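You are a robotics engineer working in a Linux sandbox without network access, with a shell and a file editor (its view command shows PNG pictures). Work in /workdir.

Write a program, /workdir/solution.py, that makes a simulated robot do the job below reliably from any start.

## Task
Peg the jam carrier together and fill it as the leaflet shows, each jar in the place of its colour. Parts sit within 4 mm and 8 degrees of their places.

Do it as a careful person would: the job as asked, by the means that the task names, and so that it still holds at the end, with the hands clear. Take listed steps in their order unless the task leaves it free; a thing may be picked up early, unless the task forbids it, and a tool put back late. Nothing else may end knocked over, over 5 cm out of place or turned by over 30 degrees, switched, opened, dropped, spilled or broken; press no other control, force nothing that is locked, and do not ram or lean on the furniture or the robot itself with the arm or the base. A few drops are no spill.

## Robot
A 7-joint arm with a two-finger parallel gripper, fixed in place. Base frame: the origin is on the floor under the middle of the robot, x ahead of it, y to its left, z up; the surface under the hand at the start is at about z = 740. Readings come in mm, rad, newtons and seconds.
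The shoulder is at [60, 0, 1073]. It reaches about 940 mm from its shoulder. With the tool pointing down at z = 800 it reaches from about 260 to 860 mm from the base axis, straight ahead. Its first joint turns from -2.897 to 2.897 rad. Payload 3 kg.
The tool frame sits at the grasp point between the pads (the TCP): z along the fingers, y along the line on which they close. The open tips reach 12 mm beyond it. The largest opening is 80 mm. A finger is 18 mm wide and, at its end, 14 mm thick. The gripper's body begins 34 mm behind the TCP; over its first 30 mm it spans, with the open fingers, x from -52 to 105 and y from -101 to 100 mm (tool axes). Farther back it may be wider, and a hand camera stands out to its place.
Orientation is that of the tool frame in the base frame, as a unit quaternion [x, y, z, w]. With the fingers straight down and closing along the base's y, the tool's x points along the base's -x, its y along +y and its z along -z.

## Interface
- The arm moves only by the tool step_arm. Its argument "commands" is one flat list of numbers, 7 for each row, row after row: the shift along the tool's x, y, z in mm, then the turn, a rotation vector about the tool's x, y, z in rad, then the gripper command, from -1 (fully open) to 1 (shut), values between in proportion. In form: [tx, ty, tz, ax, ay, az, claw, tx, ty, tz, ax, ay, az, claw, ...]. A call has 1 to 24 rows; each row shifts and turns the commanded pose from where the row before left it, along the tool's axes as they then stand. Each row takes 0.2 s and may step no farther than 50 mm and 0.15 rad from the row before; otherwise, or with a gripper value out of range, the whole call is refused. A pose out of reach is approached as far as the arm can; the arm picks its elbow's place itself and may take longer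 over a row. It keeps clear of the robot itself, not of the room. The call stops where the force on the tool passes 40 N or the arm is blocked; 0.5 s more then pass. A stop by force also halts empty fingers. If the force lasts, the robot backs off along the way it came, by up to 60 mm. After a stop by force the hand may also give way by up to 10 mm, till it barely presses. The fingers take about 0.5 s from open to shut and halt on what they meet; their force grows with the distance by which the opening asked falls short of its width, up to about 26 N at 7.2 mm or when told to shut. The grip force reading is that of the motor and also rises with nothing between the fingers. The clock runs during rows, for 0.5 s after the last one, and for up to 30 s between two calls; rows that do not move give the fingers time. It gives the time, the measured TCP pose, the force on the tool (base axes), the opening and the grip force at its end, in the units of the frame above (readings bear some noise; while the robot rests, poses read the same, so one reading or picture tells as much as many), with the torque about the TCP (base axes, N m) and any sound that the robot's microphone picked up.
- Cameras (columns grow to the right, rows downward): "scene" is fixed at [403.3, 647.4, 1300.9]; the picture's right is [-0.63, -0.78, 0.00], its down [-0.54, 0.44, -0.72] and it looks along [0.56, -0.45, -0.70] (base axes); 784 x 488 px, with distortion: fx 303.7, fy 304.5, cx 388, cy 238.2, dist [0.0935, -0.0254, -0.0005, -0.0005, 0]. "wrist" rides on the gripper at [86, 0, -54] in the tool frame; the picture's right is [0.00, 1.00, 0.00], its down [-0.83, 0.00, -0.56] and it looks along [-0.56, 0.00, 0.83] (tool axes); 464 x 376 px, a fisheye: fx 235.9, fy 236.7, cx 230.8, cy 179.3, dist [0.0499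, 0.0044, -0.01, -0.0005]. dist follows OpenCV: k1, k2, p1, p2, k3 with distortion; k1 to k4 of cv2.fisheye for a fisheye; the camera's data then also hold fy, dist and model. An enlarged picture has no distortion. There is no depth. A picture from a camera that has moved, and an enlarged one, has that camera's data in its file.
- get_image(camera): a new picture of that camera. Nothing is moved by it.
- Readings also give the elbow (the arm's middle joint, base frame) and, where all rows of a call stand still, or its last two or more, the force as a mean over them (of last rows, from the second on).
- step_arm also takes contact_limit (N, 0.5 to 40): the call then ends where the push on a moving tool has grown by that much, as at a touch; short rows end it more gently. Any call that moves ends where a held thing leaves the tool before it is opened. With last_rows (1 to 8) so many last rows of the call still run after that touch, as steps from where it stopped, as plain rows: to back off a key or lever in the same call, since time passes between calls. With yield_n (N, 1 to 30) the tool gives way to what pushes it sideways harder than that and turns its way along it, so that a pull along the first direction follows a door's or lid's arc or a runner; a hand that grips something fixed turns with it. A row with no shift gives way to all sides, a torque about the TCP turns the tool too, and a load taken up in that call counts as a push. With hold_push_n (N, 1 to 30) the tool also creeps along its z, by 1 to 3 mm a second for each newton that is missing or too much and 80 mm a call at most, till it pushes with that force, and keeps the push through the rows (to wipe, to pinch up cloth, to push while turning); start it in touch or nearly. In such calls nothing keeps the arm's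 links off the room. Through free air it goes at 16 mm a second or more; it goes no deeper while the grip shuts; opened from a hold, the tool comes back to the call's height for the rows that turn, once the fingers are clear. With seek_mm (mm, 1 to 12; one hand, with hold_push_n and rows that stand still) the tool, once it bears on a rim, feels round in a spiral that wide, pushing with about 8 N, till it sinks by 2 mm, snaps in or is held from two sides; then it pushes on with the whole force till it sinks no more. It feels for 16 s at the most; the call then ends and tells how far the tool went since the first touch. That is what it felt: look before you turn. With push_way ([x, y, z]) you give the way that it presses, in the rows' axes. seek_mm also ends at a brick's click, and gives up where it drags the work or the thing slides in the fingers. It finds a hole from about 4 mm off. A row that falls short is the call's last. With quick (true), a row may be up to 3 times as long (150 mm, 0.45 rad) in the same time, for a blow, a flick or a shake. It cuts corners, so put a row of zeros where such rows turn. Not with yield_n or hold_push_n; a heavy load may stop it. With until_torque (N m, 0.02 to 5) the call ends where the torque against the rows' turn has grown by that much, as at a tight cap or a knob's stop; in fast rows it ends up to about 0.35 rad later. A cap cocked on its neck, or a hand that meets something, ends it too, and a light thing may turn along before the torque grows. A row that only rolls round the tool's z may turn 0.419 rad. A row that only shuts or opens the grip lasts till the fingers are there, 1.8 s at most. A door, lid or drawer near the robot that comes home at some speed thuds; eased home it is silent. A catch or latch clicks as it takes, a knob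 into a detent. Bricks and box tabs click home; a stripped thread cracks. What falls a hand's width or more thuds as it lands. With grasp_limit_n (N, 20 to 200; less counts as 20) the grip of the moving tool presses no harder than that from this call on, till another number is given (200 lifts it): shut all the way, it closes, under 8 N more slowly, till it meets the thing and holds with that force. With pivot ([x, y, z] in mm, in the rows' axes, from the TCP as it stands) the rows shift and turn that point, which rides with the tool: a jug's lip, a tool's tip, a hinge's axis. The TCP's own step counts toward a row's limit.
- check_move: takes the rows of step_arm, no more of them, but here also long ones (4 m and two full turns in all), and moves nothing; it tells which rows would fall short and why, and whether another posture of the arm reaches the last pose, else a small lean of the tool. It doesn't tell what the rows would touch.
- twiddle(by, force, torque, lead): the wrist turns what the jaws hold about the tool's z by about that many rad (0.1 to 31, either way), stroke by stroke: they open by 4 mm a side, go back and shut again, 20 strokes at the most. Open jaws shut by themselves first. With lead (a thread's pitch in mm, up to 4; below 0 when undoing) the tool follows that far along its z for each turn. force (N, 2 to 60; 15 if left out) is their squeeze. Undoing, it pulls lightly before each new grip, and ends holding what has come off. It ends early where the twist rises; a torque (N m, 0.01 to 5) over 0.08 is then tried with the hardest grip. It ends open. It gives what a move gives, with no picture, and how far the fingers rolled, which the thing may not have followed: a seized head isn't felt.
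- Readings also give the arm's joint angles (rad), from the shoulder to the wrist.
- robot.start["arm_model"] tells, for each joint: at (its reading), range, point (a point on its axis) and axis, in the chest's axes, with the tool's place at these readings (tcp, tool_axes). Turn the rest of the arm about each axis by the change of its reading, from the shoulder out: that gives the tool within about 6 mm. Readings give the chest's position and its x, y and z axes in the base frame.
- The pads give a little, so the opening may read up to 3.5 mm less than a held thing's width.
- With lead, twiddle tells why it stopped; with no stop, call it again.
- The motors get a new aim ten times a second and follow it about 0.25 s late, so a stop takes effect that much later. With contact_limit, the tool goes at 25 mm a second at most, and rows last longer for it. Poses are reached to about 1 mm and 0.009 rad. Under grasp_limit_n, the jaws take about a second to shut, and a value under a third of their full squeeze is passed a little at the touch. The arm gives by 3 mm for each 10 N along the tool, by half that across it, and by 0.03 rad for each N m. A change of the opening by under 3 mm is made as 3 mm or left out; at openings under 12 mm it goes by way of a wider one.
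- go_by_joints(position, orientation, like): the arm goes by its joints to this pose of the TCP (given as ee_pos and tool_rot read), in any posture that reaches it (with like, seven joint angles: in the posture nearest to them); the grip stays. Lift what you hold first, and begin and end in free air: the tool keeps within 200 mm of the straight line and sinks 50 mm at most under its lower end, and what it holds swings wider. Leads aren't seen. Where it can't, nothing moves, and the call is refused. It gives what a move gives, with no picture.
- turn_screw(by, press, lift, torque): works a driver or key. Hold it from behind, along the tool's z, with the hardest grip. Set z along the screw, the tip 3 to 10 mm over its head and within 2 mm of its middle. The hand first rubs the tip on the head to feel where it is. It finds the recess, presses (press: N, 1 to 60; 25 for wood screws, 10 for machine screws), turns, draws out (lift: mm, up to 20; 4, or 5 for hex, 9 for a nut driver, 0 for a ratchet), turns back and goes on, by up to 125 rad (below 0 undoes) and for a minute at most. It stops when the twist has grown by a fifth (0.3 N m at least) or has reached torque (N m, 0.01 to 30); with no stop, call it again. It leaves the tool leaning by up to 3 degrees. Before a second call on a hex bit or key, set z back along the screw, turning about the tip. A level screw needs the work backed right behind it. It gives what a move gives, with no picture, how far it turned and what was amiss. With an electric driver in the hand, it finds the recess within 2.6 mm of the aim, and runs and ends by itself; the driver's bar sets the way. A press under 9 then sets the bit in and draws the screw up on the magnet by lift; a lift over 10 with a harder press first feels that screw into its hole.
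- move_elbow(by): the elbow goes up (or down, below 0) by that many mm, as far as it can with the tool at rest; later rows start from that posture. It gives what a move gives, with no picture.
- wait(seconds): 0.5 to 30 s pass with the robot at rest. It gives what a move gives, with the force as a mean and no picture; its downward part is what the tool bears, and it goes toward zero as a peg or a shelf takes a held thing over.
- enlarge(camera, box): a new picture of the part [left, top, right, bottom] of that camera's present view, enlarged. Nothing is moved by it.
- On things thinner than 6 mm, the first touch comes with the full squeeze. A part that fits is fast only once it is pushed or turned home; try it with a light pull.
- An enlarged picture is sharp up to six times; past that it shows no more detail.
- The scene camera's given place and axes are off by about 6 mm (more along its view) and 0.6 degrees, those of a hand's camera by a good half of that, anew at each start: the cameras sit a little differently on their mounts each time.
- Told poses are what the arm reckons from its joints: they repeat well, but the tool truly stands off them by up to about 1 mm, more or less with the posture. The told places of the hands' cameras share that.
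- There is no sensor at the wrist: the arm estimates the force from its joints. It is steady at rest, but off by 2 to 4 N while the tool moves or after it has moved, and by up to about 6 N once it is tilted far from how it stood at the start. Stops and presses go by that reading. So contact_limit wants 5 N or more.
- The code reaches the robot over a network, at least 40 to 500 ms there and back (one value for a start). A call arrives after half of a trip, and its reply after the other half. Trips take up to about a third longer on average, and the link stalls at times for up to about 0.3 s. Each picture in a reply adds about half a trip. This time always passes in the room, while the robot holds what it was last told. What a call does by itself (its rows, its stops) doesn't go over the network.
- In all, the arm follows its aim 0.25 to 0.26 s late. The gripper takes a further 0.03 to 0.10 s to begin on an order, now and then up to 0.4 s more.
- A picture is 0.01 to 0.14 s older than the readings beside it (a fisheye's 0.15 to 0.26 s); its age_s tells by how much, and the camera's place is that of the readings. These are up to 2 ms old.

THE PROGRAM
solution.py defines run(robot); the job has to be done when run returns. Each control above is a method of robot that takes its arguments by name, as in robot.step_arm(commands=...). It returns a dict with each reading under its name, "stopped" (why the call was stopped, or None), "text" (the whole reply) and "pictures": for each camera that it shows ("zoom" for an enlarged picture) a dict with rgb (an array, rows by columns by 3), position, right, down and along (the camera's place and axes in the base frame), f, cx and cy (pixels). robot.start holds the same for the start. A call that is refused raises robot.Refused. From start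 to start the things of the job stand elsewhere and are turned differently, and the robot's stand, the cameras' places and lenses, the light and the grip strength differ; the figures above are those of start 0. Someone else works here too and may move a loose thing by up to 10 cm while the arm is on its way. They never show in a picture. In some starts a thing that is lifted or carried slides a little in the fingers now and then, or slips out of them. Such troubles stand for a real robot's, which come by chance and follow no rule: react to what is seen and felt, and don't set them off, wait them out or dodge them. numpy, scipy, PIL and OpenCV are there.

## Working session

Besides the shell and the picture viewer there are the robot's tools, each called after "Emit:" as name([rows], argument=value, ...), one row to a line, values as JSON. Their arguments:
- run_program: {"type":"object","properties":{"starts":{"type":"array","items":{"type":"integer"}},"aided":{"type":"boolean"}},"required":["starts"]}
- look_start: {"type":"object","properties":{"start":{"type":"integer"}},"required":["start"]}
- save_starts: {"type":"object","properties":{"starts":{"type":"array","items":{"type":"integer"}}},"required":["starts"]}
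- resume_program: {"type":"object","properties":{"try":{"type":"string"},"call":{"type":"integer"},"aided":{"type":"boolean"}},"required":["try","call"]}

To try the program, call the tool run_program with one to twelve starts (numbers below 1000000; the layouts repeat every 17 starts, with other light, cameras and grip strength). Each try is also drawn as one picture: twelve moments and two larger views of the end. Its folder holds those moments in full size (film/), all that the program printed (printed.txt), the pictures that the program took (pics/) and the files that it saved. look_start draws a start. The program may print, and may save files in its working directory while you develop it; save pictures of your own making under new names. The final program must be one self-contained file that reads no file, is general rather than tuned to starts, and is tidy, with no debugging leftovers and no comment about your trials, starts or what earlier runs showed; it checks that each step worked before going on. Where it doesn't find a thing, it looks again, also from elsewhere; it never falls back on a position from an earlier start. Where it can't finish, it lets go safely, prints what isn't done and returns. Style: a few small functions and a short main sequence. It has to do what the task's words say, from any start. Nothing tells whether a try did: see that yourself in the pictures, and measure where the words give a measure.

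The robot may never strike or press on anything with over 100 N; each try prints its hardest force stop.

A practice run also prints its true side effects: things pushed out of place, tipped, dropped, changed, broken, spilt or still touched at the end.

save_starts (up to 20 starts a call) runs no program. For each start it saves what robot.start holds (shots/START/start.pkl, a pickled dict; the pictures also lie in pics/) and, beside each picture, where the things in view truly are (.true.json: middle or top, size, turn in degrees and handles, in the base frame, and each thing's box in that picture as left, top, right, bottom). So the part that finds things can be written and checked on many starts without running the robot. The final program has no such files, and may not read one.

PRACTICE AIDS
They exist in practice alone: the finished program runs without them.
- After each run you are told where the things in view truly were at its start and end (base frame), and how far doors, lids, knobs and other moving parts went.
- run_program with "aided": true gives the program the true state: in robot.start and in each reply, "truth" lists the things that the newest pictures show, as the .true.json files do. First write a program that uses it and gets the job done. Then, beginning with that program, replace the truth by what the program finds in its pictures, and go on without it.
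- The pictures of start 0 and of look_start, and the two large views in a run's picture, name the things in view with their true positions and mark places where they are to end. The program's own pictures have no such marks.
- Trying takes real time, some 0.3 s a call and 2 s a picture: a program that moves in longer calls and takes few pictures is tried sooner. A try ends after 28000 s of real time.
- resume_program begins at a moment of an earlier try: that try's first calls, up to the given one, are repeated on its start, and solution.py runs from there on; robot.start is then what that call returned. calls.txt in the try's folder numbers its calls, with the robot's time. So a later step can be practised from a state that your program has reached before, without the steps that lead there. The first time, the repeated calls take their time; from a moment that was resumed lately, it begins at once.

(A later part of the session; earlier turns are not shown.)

```bash
cd /workdir/dev; cat p1_geom.py p2_view.py
```

```text
"""Pegs the jam carrier together and fills it, in the order of the leaflet.

Parts are found and measured by fitting their edges in pictures of the wrist camera.
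Lengths are in mm, angles in rad; a pose is a 4 x 4 matrix in the base frame.
"""
from collections import namedtuple
from contextlib import suppress
from itertools import islice, product
from types import SimpleNamespace

import cv2
import numpy as np
from scipy.ndimage import gaussian_filter1d
from scipy.spatial import ConvexHull, KDTree
from scipy.spatial.transform import Rotation

TABLE = 740.0
X, Y, Z = np.eye(3)
rad = np.radians
inv = np.linalg.inv
norm = np.linalg.norm


# ---------------------------------------------------------------- poses

def pose(place=(0, 0, 0), axes=np.eye(3)):
    matrix = np.eye(4)
    matrix[:3, :3], matrix[:3, 3] = axes, place
    return matrix


def shift(x=0.0, y=0.0, z=0.0):
    return pose((x, y, z))


def turn(vector):
    return pose(axes=Rotation.from_rotvec(vector).as_matrix())


DOWN = pose(axes=np.diag([-1.0, 1.0, -1.0]))
QUARTER = turn(Z * np.pi / 2)


def on_table(x, y, yaw=0.0):
    return shift(x, y, TABLE) @ turn(Z * yaw)


def spins(count):
    return [turn(Z * 2 * np.pi * k / count) for k in range(count)]


def apply(matrix, points):
    return np.asarray(points, float) @ matrix[:3, :3].T + matrix[:3, 3]


def unit(vectors):
    return vectors / (norm(vectors, axis=-1, keepdims=True) + 1e-12)


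def rotvec(matrix):
    return Rotation.from_matrix(matrix[:3, :3]).as_rotvec()


def wrap(angle):
    return (angle + np.pi) % (2 * np.pi) - np.pi


def bearing(vector):
    return np.arctan2(vector[1], vector[0])


def heading(angle):
    return np.array([np.cos(angle), np.sin(angle), 0.0])


def blend(a, b, share):
    """The pose that lies that share of the way from a to b."""
    axes = (a @ turn(rotvec(inv(a) @ b) * share))[:3, :3]
    return pose(a[:3, 3] + (b - a)[:3, 3] * share, axes)


# ---------------------------------------------------------------- shapes

def loft(axis, start, first, end, second):
    """A convex piece between two rectangles (low, high, low, high) that lie across an axis."""
    return np.array([np.insert([rect[i], rect[j]], axis, level)
                     for level, rect in ((start, np.float64(first)), (end, np.float64(second)))
                     for i, j in ((0, 2), (1, 2), (1, 3), (0, 3))])


def box(x0, x1, y0, y1, z0, z1):
    return loft(2, z0, (x0, x1, y0, y1), z1, (x0, x1, y0, y1))


def mirrored(pieces, axis):
    return pieces + [piece * (1 - 2 * np.eye(3)[axis]) for piece in pieces]


def tongue(start, y, half, z):
    """A chamfered tenon with a peg hole, as on the trough and at the ends of the handle."""
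    low, high, top = y - half, y + half, z + 12
    return [box(start, 114.5, low, high, z, top), box(130.5, 142.5, low, high, z, top),
            box(114.5, 130.5, low, y - 4.5, z, top), box(114.5, 130.5, y + 4.5, high, z, top),
            loft(0, 142.5, (low, high, z, top), 146, (low + 2, high - 2, z + 1.8, top - 1.8))]


class Shape:
    """A union of convex pieces, with points along its edges and over its faces."""
    EDGES = ((0, 1), (1, 2), (2, 3), (3, 0), (4, 5), (5, 6), (6, 7), (7, 4),
             (0, 4), (1, 5), (2, 6), (3, 7))
    FACES = np.array([(0, 1, 2, 3), (4, 5, 6, 7), (0, 1, 5, 4), (1, 2, 6, 5), (2, 3, 7, 6), (3, 0, 4, 7)])

    def __init__(self, pieces, step=3.0, mesh=5.0, samples=None):
        self.pieces = np.array(pieces)
        self.corners = self.pieces.reshape(-1, 3)
        self.bounds = np.array([self.corners.min(0), self.corners.max(0)])
        self.middle = self.bounds.mean(0)
        self.radius = norm(self.corners - self.middle, axis=1).max()
        faces = self.pieces[:, self.FACES]
        normals = unit(np.cross(faces[:, :, 2] - faces[:, :, 0], faces[:, :, 3] - faces[:, :, 1]))
        outward = faces.mean(2) - self.pieces.mean(1)[:, None]
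        self.normals = normals * np.sign((normals * outward).sum(-1))[..., None]
        self.offsets = (self.normals * faces.mean(2)).sum(-1)
        self.points, self.tangents, self.skin = samples or (*self.edge_points(step), self.face_points(mesh))

    def edge_points(self, step):
        points, tangents = [], []
        for piece, (i, j) in product(self.pieces, self.EDGES):
            length = norm(piece[j] - piece[i])
            count = int(min(length, 20 + length / 3) / step + 0.4)
            points += [piece[i] + (piece[j] - piece[i]) * (k + 0.5) / count for k in range(count)]
            tangents += [unit(piece[j] - piece[i])] * count
        points, tangents = np.array(points), np.array(tangents)
        across = unit(np.cross(tangents, (0.31, 0.57, 0.76)))
        angles = (np.arange(24)[:, None, None] + 0.37) * np.pi / 12
        ring = points + 0.2 * (across * np.cos(angles) + np.cross(tangents, across) * np.sin(angles))
        solid = (self.depth(ring) < 0).sum(0)
        real = (solid != 12) & (solid < 23)
        return points[real], tangents[real]

    def face_points(self, mesh):
        points = []
        for a, b, c, d in self.pieces[:, self.FACES].reshape(-1, 4, 3):
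            u = np.linspace(0, 1, int(norm(b - a) / mesh) + 2)[:, None, None]
            v = np.linspace(0, 1, int(norm(d - a) / mesh) + 2)[None, :, None]
            points += list(((a + (b - a) * u) * (1 - v) + (d + (c - d) * u) * v).reshape(-1, 3))
        points = np.array(points)[self.depth(np.array(points)) > -1]
        return points[np.unique(np.round(points / (0.6 * mesh)), axis=0, return_index=True)[1]]

    def edges(self, eye):
        """The points that may show as edges from an eye, and their directions."""
        return self.points, self.tangents

    def heights(self, points):
        flat = points @ self.normals.reshape(-1, 3).T
        return flat.reshape(points.shape[:-1] + self.offsets.shape) - self.offsets

    def depth(self, points):
        """How far, at least, points lie outside the shape; below zero inside."""
        return self.heights(points).max(-1).min(-1)

    def hides(self, points, eye):
        """Whether the shape lies between each point and the eye."""
        near = self.heights(points) + 0.05
        slope = self.heights(eye) + 0.05 - near
        cut = -near / np.where(abs(slope) < 1e-9, 1e-9, slope)
        enter = np.where(slope <= -1e-9, cut, 0).max(-1)
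        leave = np.where(slope > -1e-9, cut, 1).min(-1)
        return (np.maximum(enter, 0) < np.minimum(leave, 1)).any(-1)


def joined(members):
    """One shape made of several (shape, pose) pairs."""
    pieces, *samples = map(np.concatenate, zip(*[
        (apply(place, shape.pieces), apply(place, shape.points), shape.tangents @ place[:3, :3].T,
         apply(place, shape.skin)) for shape, place in members]))
    return Shape(pieces, samples=samples)


def trough_shape():
    quarter = tongue(102, 45, 13, 12) + [box(38.6, 102, 67, 71, 24, 60)]
    side = mirrored(quarter, 0) + [box(-102, 102, 71, 77, 0, 60), box(-31.4, 31.4, 67, 71, 24, 60)]
    return Shape(mirrored(side, 1) + [box(-102, 102, -71, 71, 12, 24)])


def board_shape():
    strips = [(-77, 77, 0, 11.4), (-31.4, 31.4, 11.4, 24.6), (58.6, 77, 11.4, 24.6), (-77, -58.6, 11.4, 24.6),
              (-77, 77, 24.6, 60), (-21, 21, 100, 131.4), (11.6, 21, 131.4, 144.6),
              (-21, -11.6, 131.4, 144.6), (-21, 21, 144.6, 162)]
    return Shape([box(-6, 6, *strip) for strip in strips] + [loft(2, 60, (-6, 6, -40, 40), 100, (-6, 6, -21, 21))])


class Jar(Shape):
    """Eight-sided to keep clear of; round to look at, with a lid's two rims, a soft foot and straight sides."""
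    RIM = np.array([heading(angle) for angle in np.arange(96) * np.pi / 48])
    SIDE = [(27.2, z) for z in np.arange(7, 45, 2.0)] + [(25.1, z) for z in np.arange(55, 65, 2.0)]

    def __init__(self):
        super().__init__([apply(turn(Z * (k + 0.5) * np.pi / 4), box(-r, r, -0.414 * r, 0.414 * r, low, high))
                          for r, low, high in ((25, 0, 52), (22.9, 52, 65.8)) for k in range(4)])
        self.points, self.tangents = self.edges(1e4 * (X + Z))

    def edges(self, eye):
        rim, around, ring = self.RIM, np.cross(Z, self.RIM), self.RIM * 23.3 + 4.4 * Z
        outward = unit(np.cross(around, ring - eye))
        foot = ring + 4 * outward * np.sign((outward * (rim - Z)).sum(1))[:, None]
        sides = [heading(bearing(eye) + way * np.arccos(r / max(r, norm(eye[:2])))) * r + z * Z
                 for r, z in self.SIDE for way in (1, -1)]
        return (np.vstack([rim * 25 + 66 * Z, rim * 25.1 + 53.5 * Z, foot, sides]),
                np.vstack([around, around, around, [Z] * len(sides)]))


TROUGH = trough_shape()
BOARD = board_shape()
JAR = Jar()
HANDLE = Shape(mirrored(tongue(0, 0, 11, 0), 0), 2.0)
SHORT = Shape(mirrored([box(-3, 3, 3.5, 70.4, 18, 36)], 1) + [box(-3, 3, -70.4, 70.4, 0, 18)], 2.0)
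LONG = Shape(mirrored([box(-3, 3, 38.5, 101, 0, 18)], 1)
             + [box(-3, 3, -31.5, 31.5, 0, 18), box(-3, 3, -101, 101, 18, 36)], 2.0)
PEG = Shape([box(-7, 7, -7, 7, 22.4, 52.1), box(-7.2, 7.2, -3.9, 3.9, 6, 22.4),
             loft(2, 0, (-4.8, 4.8, -2.1, 2.1), 6, (-7.2, 7.2, -3.9, 3.9))], 1.5, 4.0)
TABLETOP = Shape([box(-651, 651, -358, 358, -30, 0)], 5.0, 200.0)
RACK = Shape([box(-104, 104, -110, 110, 0, 16)], 3.0, 10.0)
BLOCK = Shape([box(-62, 62, -44, 44, 0, 26)], 3.0, 8.0)
LEAFLET = Shape([loft(2, 0, (-210, 210, 0, 192), 266, (-210, 210, 152, 155))], 4.0, 14.0)
PALM = Shape([box(-21, 21, -101, 101, -105, -34)], 20.0, 20.0)
HAND = Shape([*PALM.pieces, box(-32, 32, -32, 32, -110, -84),
              box(-52, -20, -18, 18, -85, -43), box(73, 112, -16, 16, -86, -46),
              loft(0, 30, (-7, 7, -106, -90), 85, (-7, 7, -84, -68)),
              box(-46, 46, -46, 90, -135, -105), box(-56, 56, -56, 56, -290, -135)], 20.0, 20.0)
FINGER = Shape([box(-9, 9, 0, 14, -10, 11), loft(2, -10, (-10, 10, 3, 16), -22, (-10.5, 10.5, 12, 27)),
                box(-10.5, 10.5, 12, 27, -34, -22)], 3.0, 20.0)


def hand_parts(tool, opening):
    """The shapes and poses of the gripper's body and fingers."""
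    return [(HAND, tool)] + [(FINGER, tool @ turn(Z * side) @ shift(y=opening / 2)) for side in (0, np.pi)]


# ---------------------------------------------------------------- parts and the leaflet's steps

def pinch(x, z, lean=0, flip=0):
    """A grip that closes along y, the hand leaning toward +x; unflipped, its camera is toward -x."""
    return shift(x, 0, z) @ turn(Y * rad(lean)) @ DOWN @ turn(Z * np.pi * flip)


def edge_pinch(half, z, lean, flip=0):
    """A leaning pinch whose fingers end just short of the far face of a part so thick."""
    return pinch(9 * np.cos(rad(lean)) + 11 * np.sin(rad(lean)) - half + 1.3, z, lean, flip)


def low_pinch(x, floor, lean, flip=0):
    """A leaning pinch whose fingers end just above a level."""
    return pinch(x, floor + 9 * np.sin(rad(lean)) + 11 * np.cos(rad(lean)) + 1.5, lean, flip)


def tipped(shape, axis):
    """How a shape lies on the table after a quarter turn about one of its level axes."""
    over = turn(axis * np.pi / 2)
    return shift(*-apply(over, shape.middle)[:2], -apply(over, shape.corners)[:, 2].min()) @ over


def righting_grips(half):
    """Grips by which a divider that lies flat is stood on its end, and from there on its foot."""
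    flat = pose((0, 0, 18), np.column_stack([Y, Z, X]))
    return ([Grip(flat @ low_pinch(half - 20, -3, lean, flip), 36, 4) for lean, flip in product((0, 25, 35), FLIPS)]
            + [Grip(QUARTER @ pinch(half - 16, 25, 45), 6, 4)])


def around(size, first=X, second=Y):
    return [shift(*size * way) for way in (first, -first, second, -second)]


Grip = namedtuple("Grip", "pose width cost")
GAPE = 13.0
FLIPS = (0, 1)


class Kind:
    """What a sort of thing looks like and how it is handled.

    Turns leave it looking the same; rests are its ways to lie on the table, the handiest first;
    the route is the poses, relative to its seat, through which it goes in;
    probes are the small offsets with which it feels for an opening that it has missed;
    play is how far, along each axis, it can lie off its seat.
    """

    def __init__(self, name, shape, turns=2, tips=(), grips=(), route=(), probes=(), play=(0.5, 0.5, 8)):
        self.name, self.shape, self.grips = name, shape, grips
        self.route, self.probes, self.play = [*route, pose()], probes, np.array(play)
        self.turns, self.rests = spins(turns), [pose()] + [tipped(shape, axis) for axis in tips]


TROUGHS = Kind(
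    "trough", TROUGH, turns=1,
    grips=[Grip(shift(y=y) @ pinch(0, 40, 0, flip), 10, 0) for y, flip in product((-72, 72), FLIPS)])
BOARDS = Kind(
    "end board", BOARD, tips=[Y],
    grips=[Grip(pinch(0, 151), 42, 0), Grip(edge_pinch(6, 148, 45, 1), 42, 4), Grip(edge_pinch(6, 148, 68), 42, 5),
           Grip(edge_pinch(6, 112, 90), 42, 6)],
    route=[shift(48, 0, 176), shift(48, 0, 0.4), shift(30, 0, 0.4)], play=(8, 0.5, 0.5),
    probes=[shift(z=-1), shift(y=2), shift(y=-2), shift(z=1.5)])
PEGS = Kind(
    "peg", PEG, tips=[X, Y],
    grips=[Grip(spin @ edge_pinch(7.3, 39 + 4 * (lean == 41), lean, flip), 14.6, lean / 40 + 0.4 * (1 - flip))
           for spin in spins(4)[:2] for lean, flip in [*product((0, 20, 30, 41, 90), FLIPS), (55, 0), (68, 0)]]
    + [Grip(spin @ pinch(0, 39, lean), 20, 3) for spin, lean in product(spins(8)[1:4:2], (20, 35, 50))],
    route=[shift(20, 0, 90), shift(20, 0, 26), shift(0.5, 0, 25), shift(z=13)], probes=around(2.2))
SHORTS = Kind(
    "short divider", SHORT, tips=[X, Y],
    grips=[Grip(QUARTER @ pinch(53, 29, 0, flip), 6, flip / 2) for flip in FLIPS] + righting_grips(70.4),
    route=[shift(z=150), shift(z=39), shift(z=24)], probes=around(1))
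LONGS = Kind(
    "long divider", LONG, tips=[X, Y], grips=[Grip(QUARTER @ pinch(22, 29), 6, 0)] + righting_grips(101),
    route=[shift(z=150) @ turn(Z * 0.5), shift(z=41) @ turn(Z * 0.4), shift(z=39), shift(z=20), shift(z=8)],
    probes=around(1))
JARS = Kind(
    "jar", JAR, turns=24, tips=[Y],
    grips=[Grip(pinch(0, 54 if lean else 51, lean), 54, abs(lean) / 15) for lean in (0, 15, -15, 30, -30, 45, -45, 60)]
    + [Grip(shift(8) @ pinch(0, 30, 90, flip), 54, 5) for flip in FLIPS],
    route=[shift(z=100), shift(z=40)], probes=around(3.5), play=(8, 8, 0.5))
HANDLES = Kind(
    "handle", HANDLE, tips=[X],
    grips=[Grip(low_pinch(130, 0, 7, 1), 22, 0)]
    + [Grip(low_pinch(x, 0.6, lean, flip), 22, lean / 30) for x in (70, 0)
       for lean, flip in ((0, 0), (0, 1), (15, 0), (30, 0), (45, 0))]
    + [Grip(shift(z=6) @ turn(X * -np.pi / 2) @ low_pinch(x, -7, lean), 12, 3) for x, lean in product((0, 70), (0, 25))],
    route=[shift(272, 0, 45), shift(265), shift(248), shift(140), shift(49), shift(19)], play=(8, 0.5, 0.5),
    probes=[shift(70, 0, 6) @ turn(axis / 60) @ shift(-70, 0, -6) for axis in (Y, -Y, Z, -Z, 2 * Y, -2 * Y)])
RACKS, BLOCKS, LEAFLETS = Kind("rack", RACK), Kind("peg block", BLOCK), Kind("leaflet", LEAFLET)
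LOOSE = (PEGS, JARS, HANDLES)
RACKED = [(kind, shift(x, 0, 5)) for kind, x in
          ((BOARDS, -83.5), (BOARDS, -41.5), (SHORTS, 2), (SHORTS, 42), (LONGS, 82))]
FULL_RACK = joined([(RACK, pose())] + [(kind.shape, slot) for kind, slot in RACKED])

# Each step is a kind of part, its colour, and the ways in which it may sit in the trough's frame.
ENDS = spins(2)
STEPS = ([(BOARDS, "", [end @ shift(108)]) for end in ENDS]
         + [(PEGS, "", [end @ shift(122.5, y, 2.6)]) for end in ENDS for y in (-45, 45)]
         + [(SHORTS, "", [shift(x, 0, 24) @ end for end in ENDS]) for x in (-35, 35)]
         + [(LONGS, "", [shift(z=24) @ QUARTER @ end for end in ENDS])]
         + [(JARS, colour, [shift(x, y, 24) @ spin for spin in JARS.turns])
            for colour, x in (("red", -70), ("purple", 70), ("orange", 0)) for y in (35, -35)]
         + [(HANDLES, "", [end @ shift(z=132) for end in ENDS])]
         + [(PEGS, "", [end @ shift(122.5, 0, 122.3)]) for end in ENDS])
FINISHED = joined([(TROUGH, pose())] + [(kind.shape, seats[0]) for kind, _, seats in STEPS])
FOOTING = Shape([box(-164, 164, -79, 79, 0, 60)], 50.0, 50.0)
ELBOW_ROOM = Shape([*FOOTING.pieces, box(-220, 220, -64, 64, 30, 90), box(-265, 265, -64, 64, 46, 90),
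                    box(-180, 180, -148, 148, 64, 200)], 50.0, 10.0)


class Thing:
    def __init__(self, kind, place, shape=None):
        self.kind, self.pose, self.shape = kind, place, shape or kind.shape
        self.colour, self.lost = "", False

    @property
    def middle(self):
        return apply(self.pose, self.shape.middle)


# ---------------------------------------------------------------- pictures

class View:
    """An enlarged picture, with the tool's pose at the time."""

    def __init__(self, picture, tool, opening, mount=SimpleNamespace(pose=pose())):
        self.rgb, self.changes = picture["rgb"], None
        self.tones = np.sqrt(self.rgb.astype(np.float32) * 255)
        self.f, self.centre = picture["f"], np.array([picture["cx"], picture["cy"]])
        self.size = np.array(self.rgb.shape[1::-1])
        self.told, self.mount = told_pose(picture), mount
        self.tool, self.hand = tool, [(PALM, tool)] + hand_parts(tool, opening)[1:]

    @property
    def camera(self):
        return self.told @ self.mount.pose

    def project(self, points):
        local = apply(inv(self.camera), points)
        return self.centre + self.f * local[..., :2] / np.maximum(local[..., 2:], 1)

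    def rays(self, pixels):
        flat = (np.asarray(pixels, float) - self.centre) / self.f
        return unit(np.insert(flat, 2, 1, axis=-1) @ self.camera[:3, :3].T)

    def at_height(self, pixels, height):
        rays, eye = self.rays(pixels), self.camera[:3, 3]
        return eye + rays * (TABLE + height - eye[2]) / np.minimum(rays[..., 2:], -0.05)

    def pixel_mm(self, point):
        return apply(inv(self.camera), point)[2] / self.f

    def shows(self, points, blockers=(), border=4):
        """Which of the points lie in the picture with nothing known in front of them."""
        pixels, eye = self.project(points), self.camera[:3, 3]
        free = ((pixels > border) & (pixels < self.size - 1 - border)).all(-1)
        for shape, place in list(blockers) + self.hand:
            to_middle, ways = apply(place, shape.middle) - eye, unit(points - eye)
            near = free & (norm(np.cross(ways, to_middle), axis=1) < shape.radius)
            if near.any():
                free[near] = ~shape.hides(apply(inv(place), points[near]), apply(inv(place), eye))
        return free

    def outline(self, shape, place, blockers=(), most=5000):
        """The visible edge points of a shape, their pixels and the normals there."""
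        points, tangents = shape.edges(apply(inv(place), self.camera[:3, 3]))
        thin = slice(None, None, len(points) // (2 * most) + 1)
        points, tangents = apply(place, points[thin]), tangents[thin] @ place[:3, :3].T
        seen = self.shows(points, [(shape, place), *blockers]) & (points[:, 2] > TABLE - 3)
        points, pixels = points[seen], self.project(points[seen])
        along = self.project(points + 0.1 * tangents[seen]) - pixels
        return points, pixels, unit(along)[:, ::-1] * (1, -1)

    def sample(self, image, pixels):
        grid = np.float32(pixels).reshape(len(pixels), -1, 2)
        values = cv2.remap(image, grid, None, cv2.INTER_LINEAR, borderMode=cv2.BORDER_REPLICATE)
        return values.reshape(pixels.shape[:-1] + image.shape[2:])

    def without(self, things):
        """Which pixels show neither the hand nor any of the things."""
        free = np.ones(self.size[::-1], np.uint8)
        for shape, place in self.hand + [(thing.shape, thing.pose) for thing in things]:
            for piece in self.project(apply(place, shape.pieces)):
                cv2.fillConvexPoly(free, cv2.convexHull(np.int32(np.round(piece))), 0)
        return cv2.erode(free, np.ones((5, 5)), borderValue=0)

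    def compare(self, earlier):
        """Notes how much each pixel differs (0 to 1) from an earlier picture taken from the same place."""
        new, old = (cv2.GaussianBlur(view.tones, (0, 0), 1.0) for view in (self, earlier))
        near = np.ones((3, 3))
        excess = np.maximum(new - cv2.dilate(old, near), cv2.erode(old, near) - new).max(2)
        self.changes = np.clip((excess - 2) / 6, 0, 1)

    def nearest_edges(self, pixels, normals, reach):
        """For each pixel: the offset along its normal to the likeliest edge, and that edge's strength."""
        steps = np.arange(-reach - 2, reach + 2.01, 0.5)
        along = (normals[:, ::-1] * (1, -1))[:, None, None] * np.array([-2, -1, 0, 1, 2])[:, None]
        grid = pixels[:, None, None] + steps[:, None, None] * normals[:, None, None] + along
        profile = self.sample(self.tones, grid).mean(2)
        slope = 2 * norm(gaussian_filter1d(profile, 1.4, axis=1, order=1), axis=-1)
        inner = slope[:, 1:-1]
        peaks = (inner >= slope[:, :-2]) & (inner > slope[:, 2:]) & (abs(steps[1:-1]) <= reach)
        merit = peaks * np.minimum(inner, 20) * np.exp(-0.85 * (steps[1:-1] / reach) ** 2)
        best, rows = merit.argmax(1) + 1, np.arange(len(pixels))
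        before, peak, after = (slope[rows, best + k] for k in (-1, 0, 1))
        fine = np.clip(0.25 * (before - after) / np.minimum(before - 2 * peak + after, -1e-6), -0.5, 0.5)
        return steps[best] + fine, peak * (merit.max(1) > 0)


def edge_maps(tones, spread):
    """For eight directions, how edge-like each pixel is across that direction (0 to 1), spread by some pixels."""
    smooth = cv2.GaussianBlur(tones, (0, 0), 0.9)
    gx, gy = cv2.Sobel(smooth, -1, 1, 0) / 8, cv2.Sobel(smooth, -1, 0, 1) / 8
    xx, xy, yy = (np.einsum("ijk,ijk->ij", a, b) for a, b in ((gx, gx), (gx, gy), (gy, gy)))
    slopes = [np.sqrt(abs(c * c * xx + 2 * c * s * xy + s * s * yy))
              for c, s, _ in np.float32([heading(k * np.pi / 8) for k in range(8)])]
    levels = [np.maximum(0, slopes[k] - 1.5 * slopes[k - 4]) ** 2 for k in range(8)]
    return np.array([cv2.dilate(cv2.GaussianBlur(level / (level + 12), (0, 0), 0.7), np.ones((2 * spread + 1,) * 2))
                     for level in levels])


def sector(normals):
    return np.round(bearing(normals.T) * 8 / np.pi).astype(int) % 8


def told_pose(picture):
    axes = np.column_stack([picture["right"], picture["down"], picture["along"]])
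    return pose(picture["position"], Rotation.from_matrix(axes).as_matrix())


def edge_planes(view, shape, place, blockers, reach, offset=0.0):
    """Pairs visible edge points with planes through the camera and the picture's edges."""
    points, pixels, normals = view.outline(shape, place, blockers)
    if len(points) < 4:
        return np.zeros((0, 3)), np.zeros((0, 3)), np.zeros(0), np.zeros(0)
    scale = view.pixel_mm(points.mean(0))
    steps, strength = view.nearest_edges(pixels + offset, normals, max(1.5, reach / scale))
    found = pixels + offset + normals * steps[:, None]
    planes = unit(np.cross(view.rays(found), view.rays(found + normals[:, ::-1] * (1, -1))))
    misses = ((points - view.camera[:3, 3]) * planes).sum(1)
    return points, planes, misses, np.clip((strength - 2) / 6, 0, 1)


def levers(points, planes, frame):
    """How the misses change as the points shift along, and turn about, the axes of a frame."""
    axes = frame[:3, :3]
    return np.hstack([planes @ axes, np.cross(points - frame[:3, 3], planes) @ axes])


def robust_step(jacobian, misses, weights, scale, spread, so_far):
    """A least-squares step that ignores outliers and keeps the total within a prior spread."""
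    prior, step = (1.0 / np.asarray(spread, float)) ** 2, np.zeros(len(spread))
    for widen in (4, 2, 1, 1, 1):
        trust = weights / (1 + ((misses + jacobian @ step) / (scale * widen)) ** 2)
        weighted = jacobian.T * trust
        step = -np.linalg.solve(weighted @ jacobian + np.diag(prior), weighted @ misses + prior * so_far)
    return step


def nudge(step):
    return shift(*step[:3]) @ turn(step[3:6])


STANDING = (20, 20, 1e-3, 1e-5, 1e-5, 0.3)


def fit(shape, place, views, blockers=(), spread=STANDING, frame=None, reaches=(3, 2, 1.2, 0.8)):
    """Refines a pose; the spread tells how freely it may move in the frame's axes.

    Returns the pose and the share of its visible edges that the pictures bear out.
    """
    frame = pose(place[:3, 3]) if frame is None else frame
    start, total = place, np.zeros(6)
    for reach in reaches:
        points, planes, misses, weights = map(np.concatenate, zip(
            *[edge_planes(view, shape, place, blockers, reach) for view in views]))
        if len(points) < 12:
            return start, 0.0
        jacobian = levers(points, planes, frame)
        step = robust_step(jacobian, misses, weights, reach / 4, spread, total)
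        total += step
        place = frame @ nudge(total) @ inv(frame) @ start
    tolerance = max(0.8, 0.8 * views[0].pixel_mm(place[:3, 3]))
    return place, weights[abs(misses + jacobian @ step) < tolerance].sum() / max(len(points), 40)


def slides(radius, step, first=X, second=Y):
    """Shifts on a grid within a disc."""
    line = np.arange(-(radius // step), radius // step + 1) * step
    return np.array([a * first + b * second for a in line for b in line if np.hypot(a, b) <= radius])


def search(shape, guesses, views, moves, step, blockers=(), most=200):
    """Tries each guessed pose with each shift; returns each guess at its best shift, best first."""
    scores, counts = np.zeros((len(guesses), len(moves))), np.full(len(guesses), 10)
    for view in views:
        maps = None
        for k, guess in enumerate(guesses):
            points, _, normals = view.outline(shape, guess, blockers, most)
            if len(points) < 8:
                continue
            if maps is None:
                maps = edge_maps(view.tones, int(np.clip(step / view.pixel_mm(points.mean(0)) / 2 + 0.3, 0, 8)))
            pixels = np.clip(view.project(points + moves[:, None]) + 0.5, 0, view.size - 1).astype(int)
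            scores[k] += maps[sector(normals), pixels[..., 1], pixels[..., 0]].sum(1)
            counts[k] += len(points)
    return [shift(*moves[scores[k].argmax()]) @ guesses[k] for k in np.argsort(-scores.max(1) / counts)]


def yawed(place, angles):
    """The pose turned on the spot about the vertical, by each of the angles."""
    spot = pose(place[:3, 3])
    return [spot @ turn(Z * angle) @ inv(spot) @ place for angle in angles]


def calibrate(mount, shape, place, views):
    """Finds how the wrist camera truly sits, from pictures of one standing shape; returns that shape's pose."""
    spread, total, start = (4, 4, 4, 0.008, 0.008, 0.008) + STANDING, np.zeros(12), place
    frame, error = pose(start[:3, 3]), mount.pose
    for slide, reach in ((16, 2), (6, 2), (0, 2), (0, 1.5), (0, 1), (0, 0.8)):
        rows = []
        for view in views:
            offset = 0.0
            if slide:
                rough = search(shape, [place], [view], slides(slide, 1.0), 1.0)[0]
                offset = view.project(apply(rough, shape.middle)) - view.project(apply(place, shape.middle))
            points, planes, misses, weights = edge_planes(view, shape, place, (), reach, offset)
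            jacobian = np.hstack([-levers(points, planes, view.camera), levers(points, planes, frame)])
            rows.append((jacobian, misses, weights / 4))
        total += robust_step(*map(np.concatenate, zip(*rows)), reach / (1.5 if slide else 4), spread, total)
        mount.pose, place = error @ nudge(total[:6]), frame @ nudge(total[6:]) @ inv(frame) @ start
    return place
```

```bash
cd /workdir/dev; cat p3_arm.py p4_cell.py p5_find.py
```

```text
# ---------------------------------------------------------------- the arm

FOREARM = 64.0
SWING = 2.25  # the first joint stays this side of the camera post


class Trouble(Exception):
    """A step did not go as planned."""


def tool_pose(reading):
    return pose(reading["ee_pos"], Rotation.from_quat(reading["tool_rot"]).as_matrix())


class Kinematics:
    """The arm's joint model, to tell beforehand which poses it reaches well."""

    def __init__(self, start):
        model = start["arm_model"]
        chest = pose(start["chest position"], np.transpose(start["chest axes"]))
        self.at, self.limits = np.array(model["at"]), np.array(model["range"]).T
        self.limits[:, 0] = np.clip(self.limits[:, 0], -SWING, SWING)
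        self.points, self.axes = apply(chest, model["point"]), unit(np.array(model["axis"]) @ chest[:3, :3].T)
        self.tool, self.shoulder = tool_pose(start), self.points[0]

    def forward(self, joints):
        """Tool poses for rows of joint angles, with each joint's point and axis."""
        motion, points, axes = np.tile(np.eye(4), (len(joints), 1, 1)), [], []
        for point, axis, angles in zip(self.points, self.axes, (joints - self.at).T):
            points.append(motion[:, :3, :3] @ point + motion[:, :3, 3])
            axes.append(motion[:, :3, :3] @ axis)
            hinge = np.tile(np.eye(4), (len(joints), 1, 1))
            hinge[:, :3, :3] = Rotation.from_rotvec(angles[:, None] * axis).as_matrix()
            hinge[:, :3, 3] = point - hinge[:, :3, :3] @ point
            motion = motion @ hinge
        return motion @ self.tool, np.stack(points, 1), np.stack(axes, 1)

    def solve(self, tools, like=None):
        """Elbow-up joint angles for tool poses, and the strain of each: 0 is easy, inf is out of reach."""
        tools = np.array(tools)
        joints = np.tile([0, 0.2, 0, 2.0, 0, 1.0, 0] if like is None else like, (len(tools), 1))
        if like is None:
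            joints[:, 0] = bearing((tools[:, :3, 3] - 200 * tools[:, :3, 2] - self.shoulder).T)
            twist = np.arctan2(-tools[:, 1, 0] - tools[:, 0, 1], tools[:, 1, 1] - tools[:, 0, 0])
            middle = self.limits[:, 6].mean()
            joints[:, 6] = middle + wrap(joints[:, 0] - twist - middle)
        for _ in range(25):
            reached, points, axes = self.forward(joints)
            error = np.hstack([(tools - reached)[:, :3, 3] / 300, Rotation.from_matrix(
                tools[:, :3, :3] @ reached[:, :3, :3].transpose(0, 2, 1)).as_rotvec()])
            columns = np.concatenate([np.cross(axes, reached[:, None, :3, 3] - points) / 300, axes], -1)
            stiffness = np.diag([1, 1, 30, 1, 1, 1, 1]) * 0.002
            pull = columns @ error[..., None] - (0.004 * joints * np.eye(7)[2])[..., None]
            step = np.linalg.solve(columns @ columns.transpose(0, 2, 1) + stiffness, pull)[..., 0]
            joints = np.clip(joints + np.clip(step, -0.4, 0.4), *self.limits)
        room = np.minimum(joints - self.limits[0], self.limits[1] - joints)
        room[:, 3] = np.minimum(room[:, 3] + 0.06, joints[:, 3] - 0.5)
        strain = (np.clip(1 - room / 0.45, 0, 1) ** 2).sum(1) + 0.1 * joints[:, 4] ** 2
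        return joints, np.where((norm(error, axis=1) < 0.006) & (room.min(1) > 0.08), strain, np.inf)

    def forearm(self, joints):
        """Centres of balls, FOREARM in radius, that hold the wrist and the forearm."""
        _, points, axes = self.forward(joints)
        wrist, across, back = points[:, 5], axes[:, 5], unit(points[:, 3] - points[:, 5])
        return np.stack([wrist + side * across + along * back
                         for side, along in product((-60, 0, 60), (0, 80, 170, 260))], 1)


class Arm:
    """Moves the tool along straight lines, keeps track of its aim and takes wrist pictures."""

    def __init__(self, robot):
        self.robot, self.reading = robot, robot.start
        self.kinematics = Kinematics(robot.start)
        self.aim, self.opening = self.tool, 80.0
        self.lens = robot.start["pictures"]["wrist"]
        self.frame = np.array(self.lens["rgb"].shape[1::-1])
        self.camera = inv(self.tool) @ told_pose(self.lens)
        self.mount = SimpleNamespace(pose=pose())

    @property
    def tool(self):
        return tool_pose(self.reading)

    @property
    def width(self):
        return self.reading["grip_width"]

    @property
    def joints(self):
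        return np.array(self.reading["joint angles"])

    def follow(self, poses, pace=30.0, swing=0.12, **options):
        """Runs through poses, at most so many mm and rad a row; returns why it stopped, or None."""
        rows, here, claw = [], self.aim, 1 - self.opening / 40
        for goal in poses:
            count = int(max(norm((goal - here)[:3, 3]) / pace, norm(rotvec(inv(here) @ goal)) / swing)) + 1
            for way in [blend(here, goal, (k + 1) / count) for k in range(count)]:
                step, here = inv(here) @ way, way
                rows.append((way, [*step[:3, 3], *rotvec(step), claw]))
        for first in range(0, len(rows), 24):
            batch = rows[first:first + 24]
            self.reading = self.robot.step_arm(commands=[float(n) for _, row in batch for n in row], **options)
            self.aim = batch[-1][0]
            if self.reading["stopped"] or norm((self.aim - self.tool)[:3, 3]) > 12:
                self.aim = self.tool
                return self.reading["stopped"] or "it fell short"
        return None

    def go(self, *poses, **options):
        stopped = self.follow(poses, **options)
        if stopped:
            raise Trouble(f"the arm stopped: {stopped}")

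    def lower(self, goal):
        """Goes slowly to a pose among the things, ready to stop at a touch."""
        self.go(goal, pace=10, contact_limit=14)

    def swing(self, goal, joints):
        """Goes by the joints to a pose in free air, in stages if it is far round."""
        stages = np.linspace(self.joints, joints, int(abs(joints - self.joints)[:6].max() / 0.9) + 2)[1:]
        for tool, like in zip([*self.kinematics.forward(stages)[0][:-1], goal], stages):
            quaternion = Rotation.from_matrix(tool[:3, :3]).as_quat()
            try:
                self.reading = self.robot.go_by_joints(
                    position=tool[:3, 3].tolist(), orientation=quaternion.tolist(), like=like.tolist())
            except self.robot.Refused:
                self.go(*self.kinematics.forward(np.linspace(self.joints, like, 10))[0][1:-1], tool)
            self.aim = self.tool if self.reading["stopped"] else tool
            if self.reading["stopped"]:
                raise Trouble(f"the arm stopped: {self.reading['stopped']}")

    def jaws(self, opening, **options):
        self.opening = float(np.clip(opening, 0, 80))
        self.follow([self.aim], **options)
        return self.width

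    def rest(self):
        self.reading = self.robot.wait(seconds=0.5)
        return np.array(self.reading["wrist_force"])

    def picture(self, points=None, margin=10):
        """An enlarged wrist picture that holds the points, as far as the lens allows, or the widest one."""
        self.rest()
        local = np.array([X, Y, -X, -Y]) if points is None else apply(inv(self.tool @ self.camera), points)
        angle = np.arctan2(norm(local[:, :2], axis=1), local[:, 2])[:, None]
        pixels = unit(local[:, :2]) * angle * (1 + self.lens["dist"][0] * angle ** 2) * self.lens["f"]
        pixels += (self.lens["cx"], self.lens["cy"])
        low, high = np.clip([pixels.min(0) - margin, pixels.max(0) + margin], 2, self.frame - 2)
        half = np.clip(max(high - low) / 2, 36, 170)
        middle = np.clip((low + high) / 2, half + 2, self.frame - half - 2)
        part = [int(n) for n in (*middle - half, *middle + half)]
        picture = self.robot.enlarge(camera="wrist", box=part)["pictures"]["zoom"]
        return View(picture, self.tool, self.width, self.mount)

    def overview(self, points):
        """An enlarged picture of the scene camera that holds the points, as far as it shows them."""
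        whole = View(self.robot.start["pictures"]["scene"], self.tool, self.width)
        pixels = whole.project(points)
        part = np.clip([*pixels.min(0) - 20, *pixels.max(0) + 20], (0, 0, 40, 40), [*whole.size - 41, *whole.size - 1])
        picture = self.robot.enlarge(camera="scene", box=[int(n) for n in part])["pictures"]["zoom"]
        return View(picture, self.tool, self.width)


# ---------------------------------------------------------------- moving among the things

def gaps(shape, places, things, far=30.0):
    """For each pose of the shape and each thing: the distance between them, up to far."""
    result, backs = np.full((len(places), len(things)), far), inv(places)
    middles, low, high = places[:, :3, :3] @ shape.middle + places[:, :3, 3], *shape.bounds
    for j, thing in enumerate(things):
        points = apply(thing.pose, thing.shape.skin)
        apart = np.maximum(points.min(0) - middles, middles - points.max(0)).max(1)
        for i in np.flatnonzero(apart < shape.radius + far):
            local = apply(backs[i], points)
            near = local[((local > low - far) & (local < high + far)).all(1)]
            if len(near):
                result[i, j] = min(far, shape.depth(near).min())
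        inside = thing.shape.depth(apply(inv(thing.pose), middles)) < 0
        result[inside, j] = -far
    return result


def apart(shape, a, b):
    """How far any corner of a shape is apart between two poses."""
    return norm(apply(a, shape.corners) - apply(b, shape.corners), axis=1).max()


def above_table(shape, places):
    return (places[:, 2, :3] @ shape.corners.T).min(1) + places[:, 2, 3] - TABLE


class Cell:
    """The arm together with what is known of the things on the table."""

    def __init__(self, robot):
        self.arm = Arm(robot)
        self.things, self.seated, self.trail = [], [], []
        self.facing, self.sweeps = None, 0
        self.carrier = self.site = self.outline = None
        self.held = self.pinch = self.grip = self.origin = None
        self.latest, self.before, self.shunned = None, None, []

    def all(self, kind):
        return [thing for thing in self.things if thing.kind is kind]

    def holds(self):
        return self.held is not None and self.arm.width > 2

    def others(self, *leave_out):
        """The things whose places are known; the carrier always counts, as it is never far off."""
        return [thing for thing in self.things if thing not in leave_out and (thing is self.carrier or not thing.lost)]

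    def blockers(self, *leave_out):
        if self.held:
            self.held.pose = self.arm.tool @ inv(self.grip)
        return [(thing.shape, thing.pose) for thing in self.others(*leave_out)]

    def overhang(self, points, places):
        """For each pose: how far points that it carries reach over the outline of the safe table."""
        spots = np.array([apply(place, points)[:, :2] for place in places])
        return (spots @ self.outline[:, :2].T + self.outline[:, 2]).max((1, 2))

    def room(self, tools, joints, opening, things, far=30.0):
        """For each tool pose: how far the arm stays from each thing and, last, from the table."""
        parts = [(shape, tools @ place) for shape, place in hand_parts(pose(), opening)]
        result = np.min([np.column_stack([gaps(*part, things, far), above_table(*part)]) for part in parts], 0)
        balls = self.arm.kinematics.forearm(joints)
        for j, thing in enumerate(things):
            if balls[..., 2].min() < apply(thing.pose, thing.shape.corners)[:, 2].max() + FOREARM + far:
                reach = KDTree(apply(thing.pose, thing.shape.skin)).query(balls, distance_upper_bound=100)[0]
                result[:, j] = np.minimum(result[:, j], reach.min(1) - FOREARM)
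        result[:, -1] = np.minimum(result[:, -1], balls[..., 2].min(1) - FOREARM - TABLE - 10)
        return result

    def is_clear(self, joints, margin):
        """Whether the arm and its load pass through rows of joint angles, well over the table."""
        tools, things = self.arm.kinematics.forward(joints)[0], self.others(self.held)
        if self.held:
            places = tools @ inv(self.grip)
            if min(above_table(self.held.shape, places).min() - 55,
                   gaps(self.held.shape, places, things).min(initial=30)) < margin:
                return False
        room = self.room(tools, joints, self.arm.width, things)
        return min(room.min(), room[:, -1].min() - 55) > margin

    def cross(self, goal):
        """Goes up, across at the lowest clear height and down to a pose; returns whether there was such a way."""
        arm, solve = self.arm, self.arm.kinematics.solve
        levels = min(arm.aim[2, 3], goal[2, 3]) + np.arange(0, 400, 20)
        starts, ends = (np.array([shift(z=max(0, level - tool[2, 3])) @ tool for level in levels])
                        for tool in (arm.aim, goal))
        (firsts, rising), (lasts, sinking) = solve(starts, arm.joints), solve(ends, solve([goal])[0][0])
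        rising[starts[:, 2, 3] == arm.aim[2, 3]] = 0
        for margin, k in product((22, 10), np.flatnonzero(rising + sinking < np.inf)):
            stretch = abs(lasts[k] - firsts[k]) @ (700, 600, 400, 450, 250, 300, 200)
            if self.is_clear(np.linspace(firsts[k], lasts[k], int(stretch / 30) + 2), min(margin, 4 + stretch / 10)):
                if starts[k, 2, 3] > arm.aim[2, 3]:
                    arm.go(starts[k])
                arm.swing(ends[k], lasts[k])
                if ends[k, 2, 3] > goal[2, 3]:
                    arm.lower(goal)
                return True
        return False

    def travel(self, goal):
        """Goes to a pose in free air: directly, or by way of a high pose near the robot."""
        arm, shoulder = self.arm, self.arm.kinematics.shoulder
        if apart(PALM, arm.aim, goal) < 15:
            return arm.lower(goal)
        detour = on_table(*shoulder[:2], bearing(goal[:3, 3] + arm.aim[:3, 3] - 2 * shoulder)) @ shift(450, 0, 380) @ DOWN
        if not (self.cross(goal) or self.cross(detour) and self.cross(goal)):
            raise Trouble("there is no clear way")

    def look_at(self, point, distance, headings=np.arange(12) * np.pi / 6, slants=(34, 20, 48), subject=None):
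        """Brings the camera to face a point from a clear pose that is easy to reach."""
        arm = self.arm
        cameras = np.array([shift(*point) @ turn(Z * way) @ turn(Y * -rad(slant)) @ DOWN @ QUARTER
                            @ shift(z=-distance) for way, slant in product(headings, slants)])
        tools = cameras @ inv(arm.camera)
        joints, costs = arm.kinematics.solve(tools)
        costs += 0.4 * (np.arange(len(tools)) % len(slants)) + 0.15 * norm(joints - arm.joints, axis=1)
        costs[self.room(tools, joints, arm.width, self.others(self.held)).min(1) < 22] = np.inf
        if subject:
            points = apply(subject.pose, subject.shape.corners)
            for thing, k in product(self.others(self.held, subject), np.flatnonzero(costs < np.inf)):
                back = inv(thing.pose)
                costs[k] += 4 * thing.shape.hides(apply(back, points), apply(back, cameras[k, :3, 3])).mean()
        if costs.min() == np.inf:
            raise Trouble("there is no place to look from")
        self.travel(tools[costs.argmin()])


# ---------------------------------------------------------------- finding things

class Chart:
    """Several pictures flattened onto level planes, to scan a stretch of table for shapes."""
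    STEP = 4

    def __init__(self, views, centre, radius):
        self.views, line = views, np.arange(-radius, radius, self.STEP / 2, dtype=np.float32)
        self.grid = np.dstack([*np.meshgrid(centre[0] + line, centre[1] + line), np.zeros((len(line),) * 2)])
        self.flat = {}

    def flattened(self, height):
        """For each picture: the pixels on a level, with eight edge maps and a map of dark or changed spots."""
        if height not in self.flat:
            self.flat[height] = []
            for view in self.views:
                pixels = np.float32(view.project(self.grid + (TABLE + height) * Z))
                maps = edge_maps(view.sample(view.tones, pixels), 1)[:, ::2, ::2]
                pixels = pixels[::2, ::2].copy()
                spots = view.sample(darkness(view) if view.changes is None else view.changes, pixels)
                if view.changes is not None:
                    maps = maps * cv2.dilate(spots, np.ones((5, 5)))
                self.flat[height].append((pixels, np.float16([*maps, cv2.GaussianBlur(spots, (0, 0), 1.0)])))
        return self.flat[height]

    def layer(self, height, masks):
        total, count = 0.1, 0.4
        for view, mask, (pixels, maps) in zip(self.views, masks, self.flattened(height)):
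            free = np.float32(view.sample(mask, pixels))
            total, count = total + maps * free, count + free
        return np.pad(total / count, ((0, 0), (60, 60), (60, 60)))

    def scan(self, shape, rest, known, count):
        """Scores and poses of the likeliest places for a shape that lies so, where no known thing is."""
        points, tangents = landmarks(shape, rest)
        masks = [view.without([thing for thing in known if thing.shape is not LEAFLET]) for view in self.views]
        layers = {height: self.layer(height, masks) for height in np.unique(points[:, 2])}
        size = len(self.grid) // 2
        best, angles = np.zeros((2, size, size), np.float32)
        for yaw in np.arange(0, 2 * np.pi, self.STEP / max(norm(points[:, :2], axis=1).max(), 0.1)):
            cells = np.round(apply(turn(Z * yaw), points) / self.STEP).astype(int) + 60
            maps = np.where(tangents.any(1), sector(apply(turn(Z * (yaw + np.pi / 2)), tangents)), 8)
            score = np.zeros_like(best)
            for (x, y, _), height, k in zip(cells, points[:, 2], maps):
                score += layers[height][k, y:y + size, x:x + size] / len(points)
            angles[score > best], best = yaw, np.maximum(best, score)
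        peaks = np.argwhere((best == cv2.dilate(best, np.ones((7, 7)))) & (best > 0.3))
        found = []
        for y, x in peaks[np.argsort(-best[tuple(peaks.T)])]:
            place = on_table(*self.grid[2 * y, 2 * x, :2], angles[y, x]) @ rest
            middle = apply(place, shape.middle)
            if len(found) < count and norm(middle[:2]) < 1020 and all(
                    thing.shape.depth(apply(inv(thing.pose), middle)) > 3 for thing in known):
                found.append((best[y, x], place))
        return found


def darkness(view):
    """How much darker each brown pixel is than its surroundings (0 to 1)."""
    red, green, _ = np.log(cv2.GaussianBlur(np.float32(view.rgb), (0, 0), 0.8) + 4).transpose(2, 0, 1)
    disc = cv2.getStructuringElement(cv2.MORPH_ELLIPSE, (25, 25))
    return np.clip(cv2.morphologyEx(green, cv2.MORPH_BLACKHAT, disc) / 0.7, 0, 1) * (red - green > 0.25)


def landmarks(shape, rest, most=100):
    """Points to scan for, with their edge's direction: level edges that show from above, or a peg's dark core."""
    if shape is PEG:
        points, tangents = apply(rest, np.outer([10, 22, 34, 46], Z)), np.zeros((4, 3))
    else:
        eye = apply(inv(rest), 1e6 * Z)
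        points, tangents = shape.edges(eye)
        seen = ~shape.hides(points + 0.3 * unit(eye), eye) if shape is not JAR else points[:, 2] > 60 * rest[2, 2]
        points, tangents = apply(rest, points), tangents @ rest[:3, :3].T
        keep = np.flatnonzero(seen & (abs(tangents[:, 2]) < 0.6) & (points[:, 2] > (20 if shape is JAR else 4)))
        keep = keep[::len(keep) // most + 1]
        points, tangents = points[keep], tangents[keep]
    points[:, 2] = np.round(points[:, 2] / 6) * 6
    return points, tangents
```

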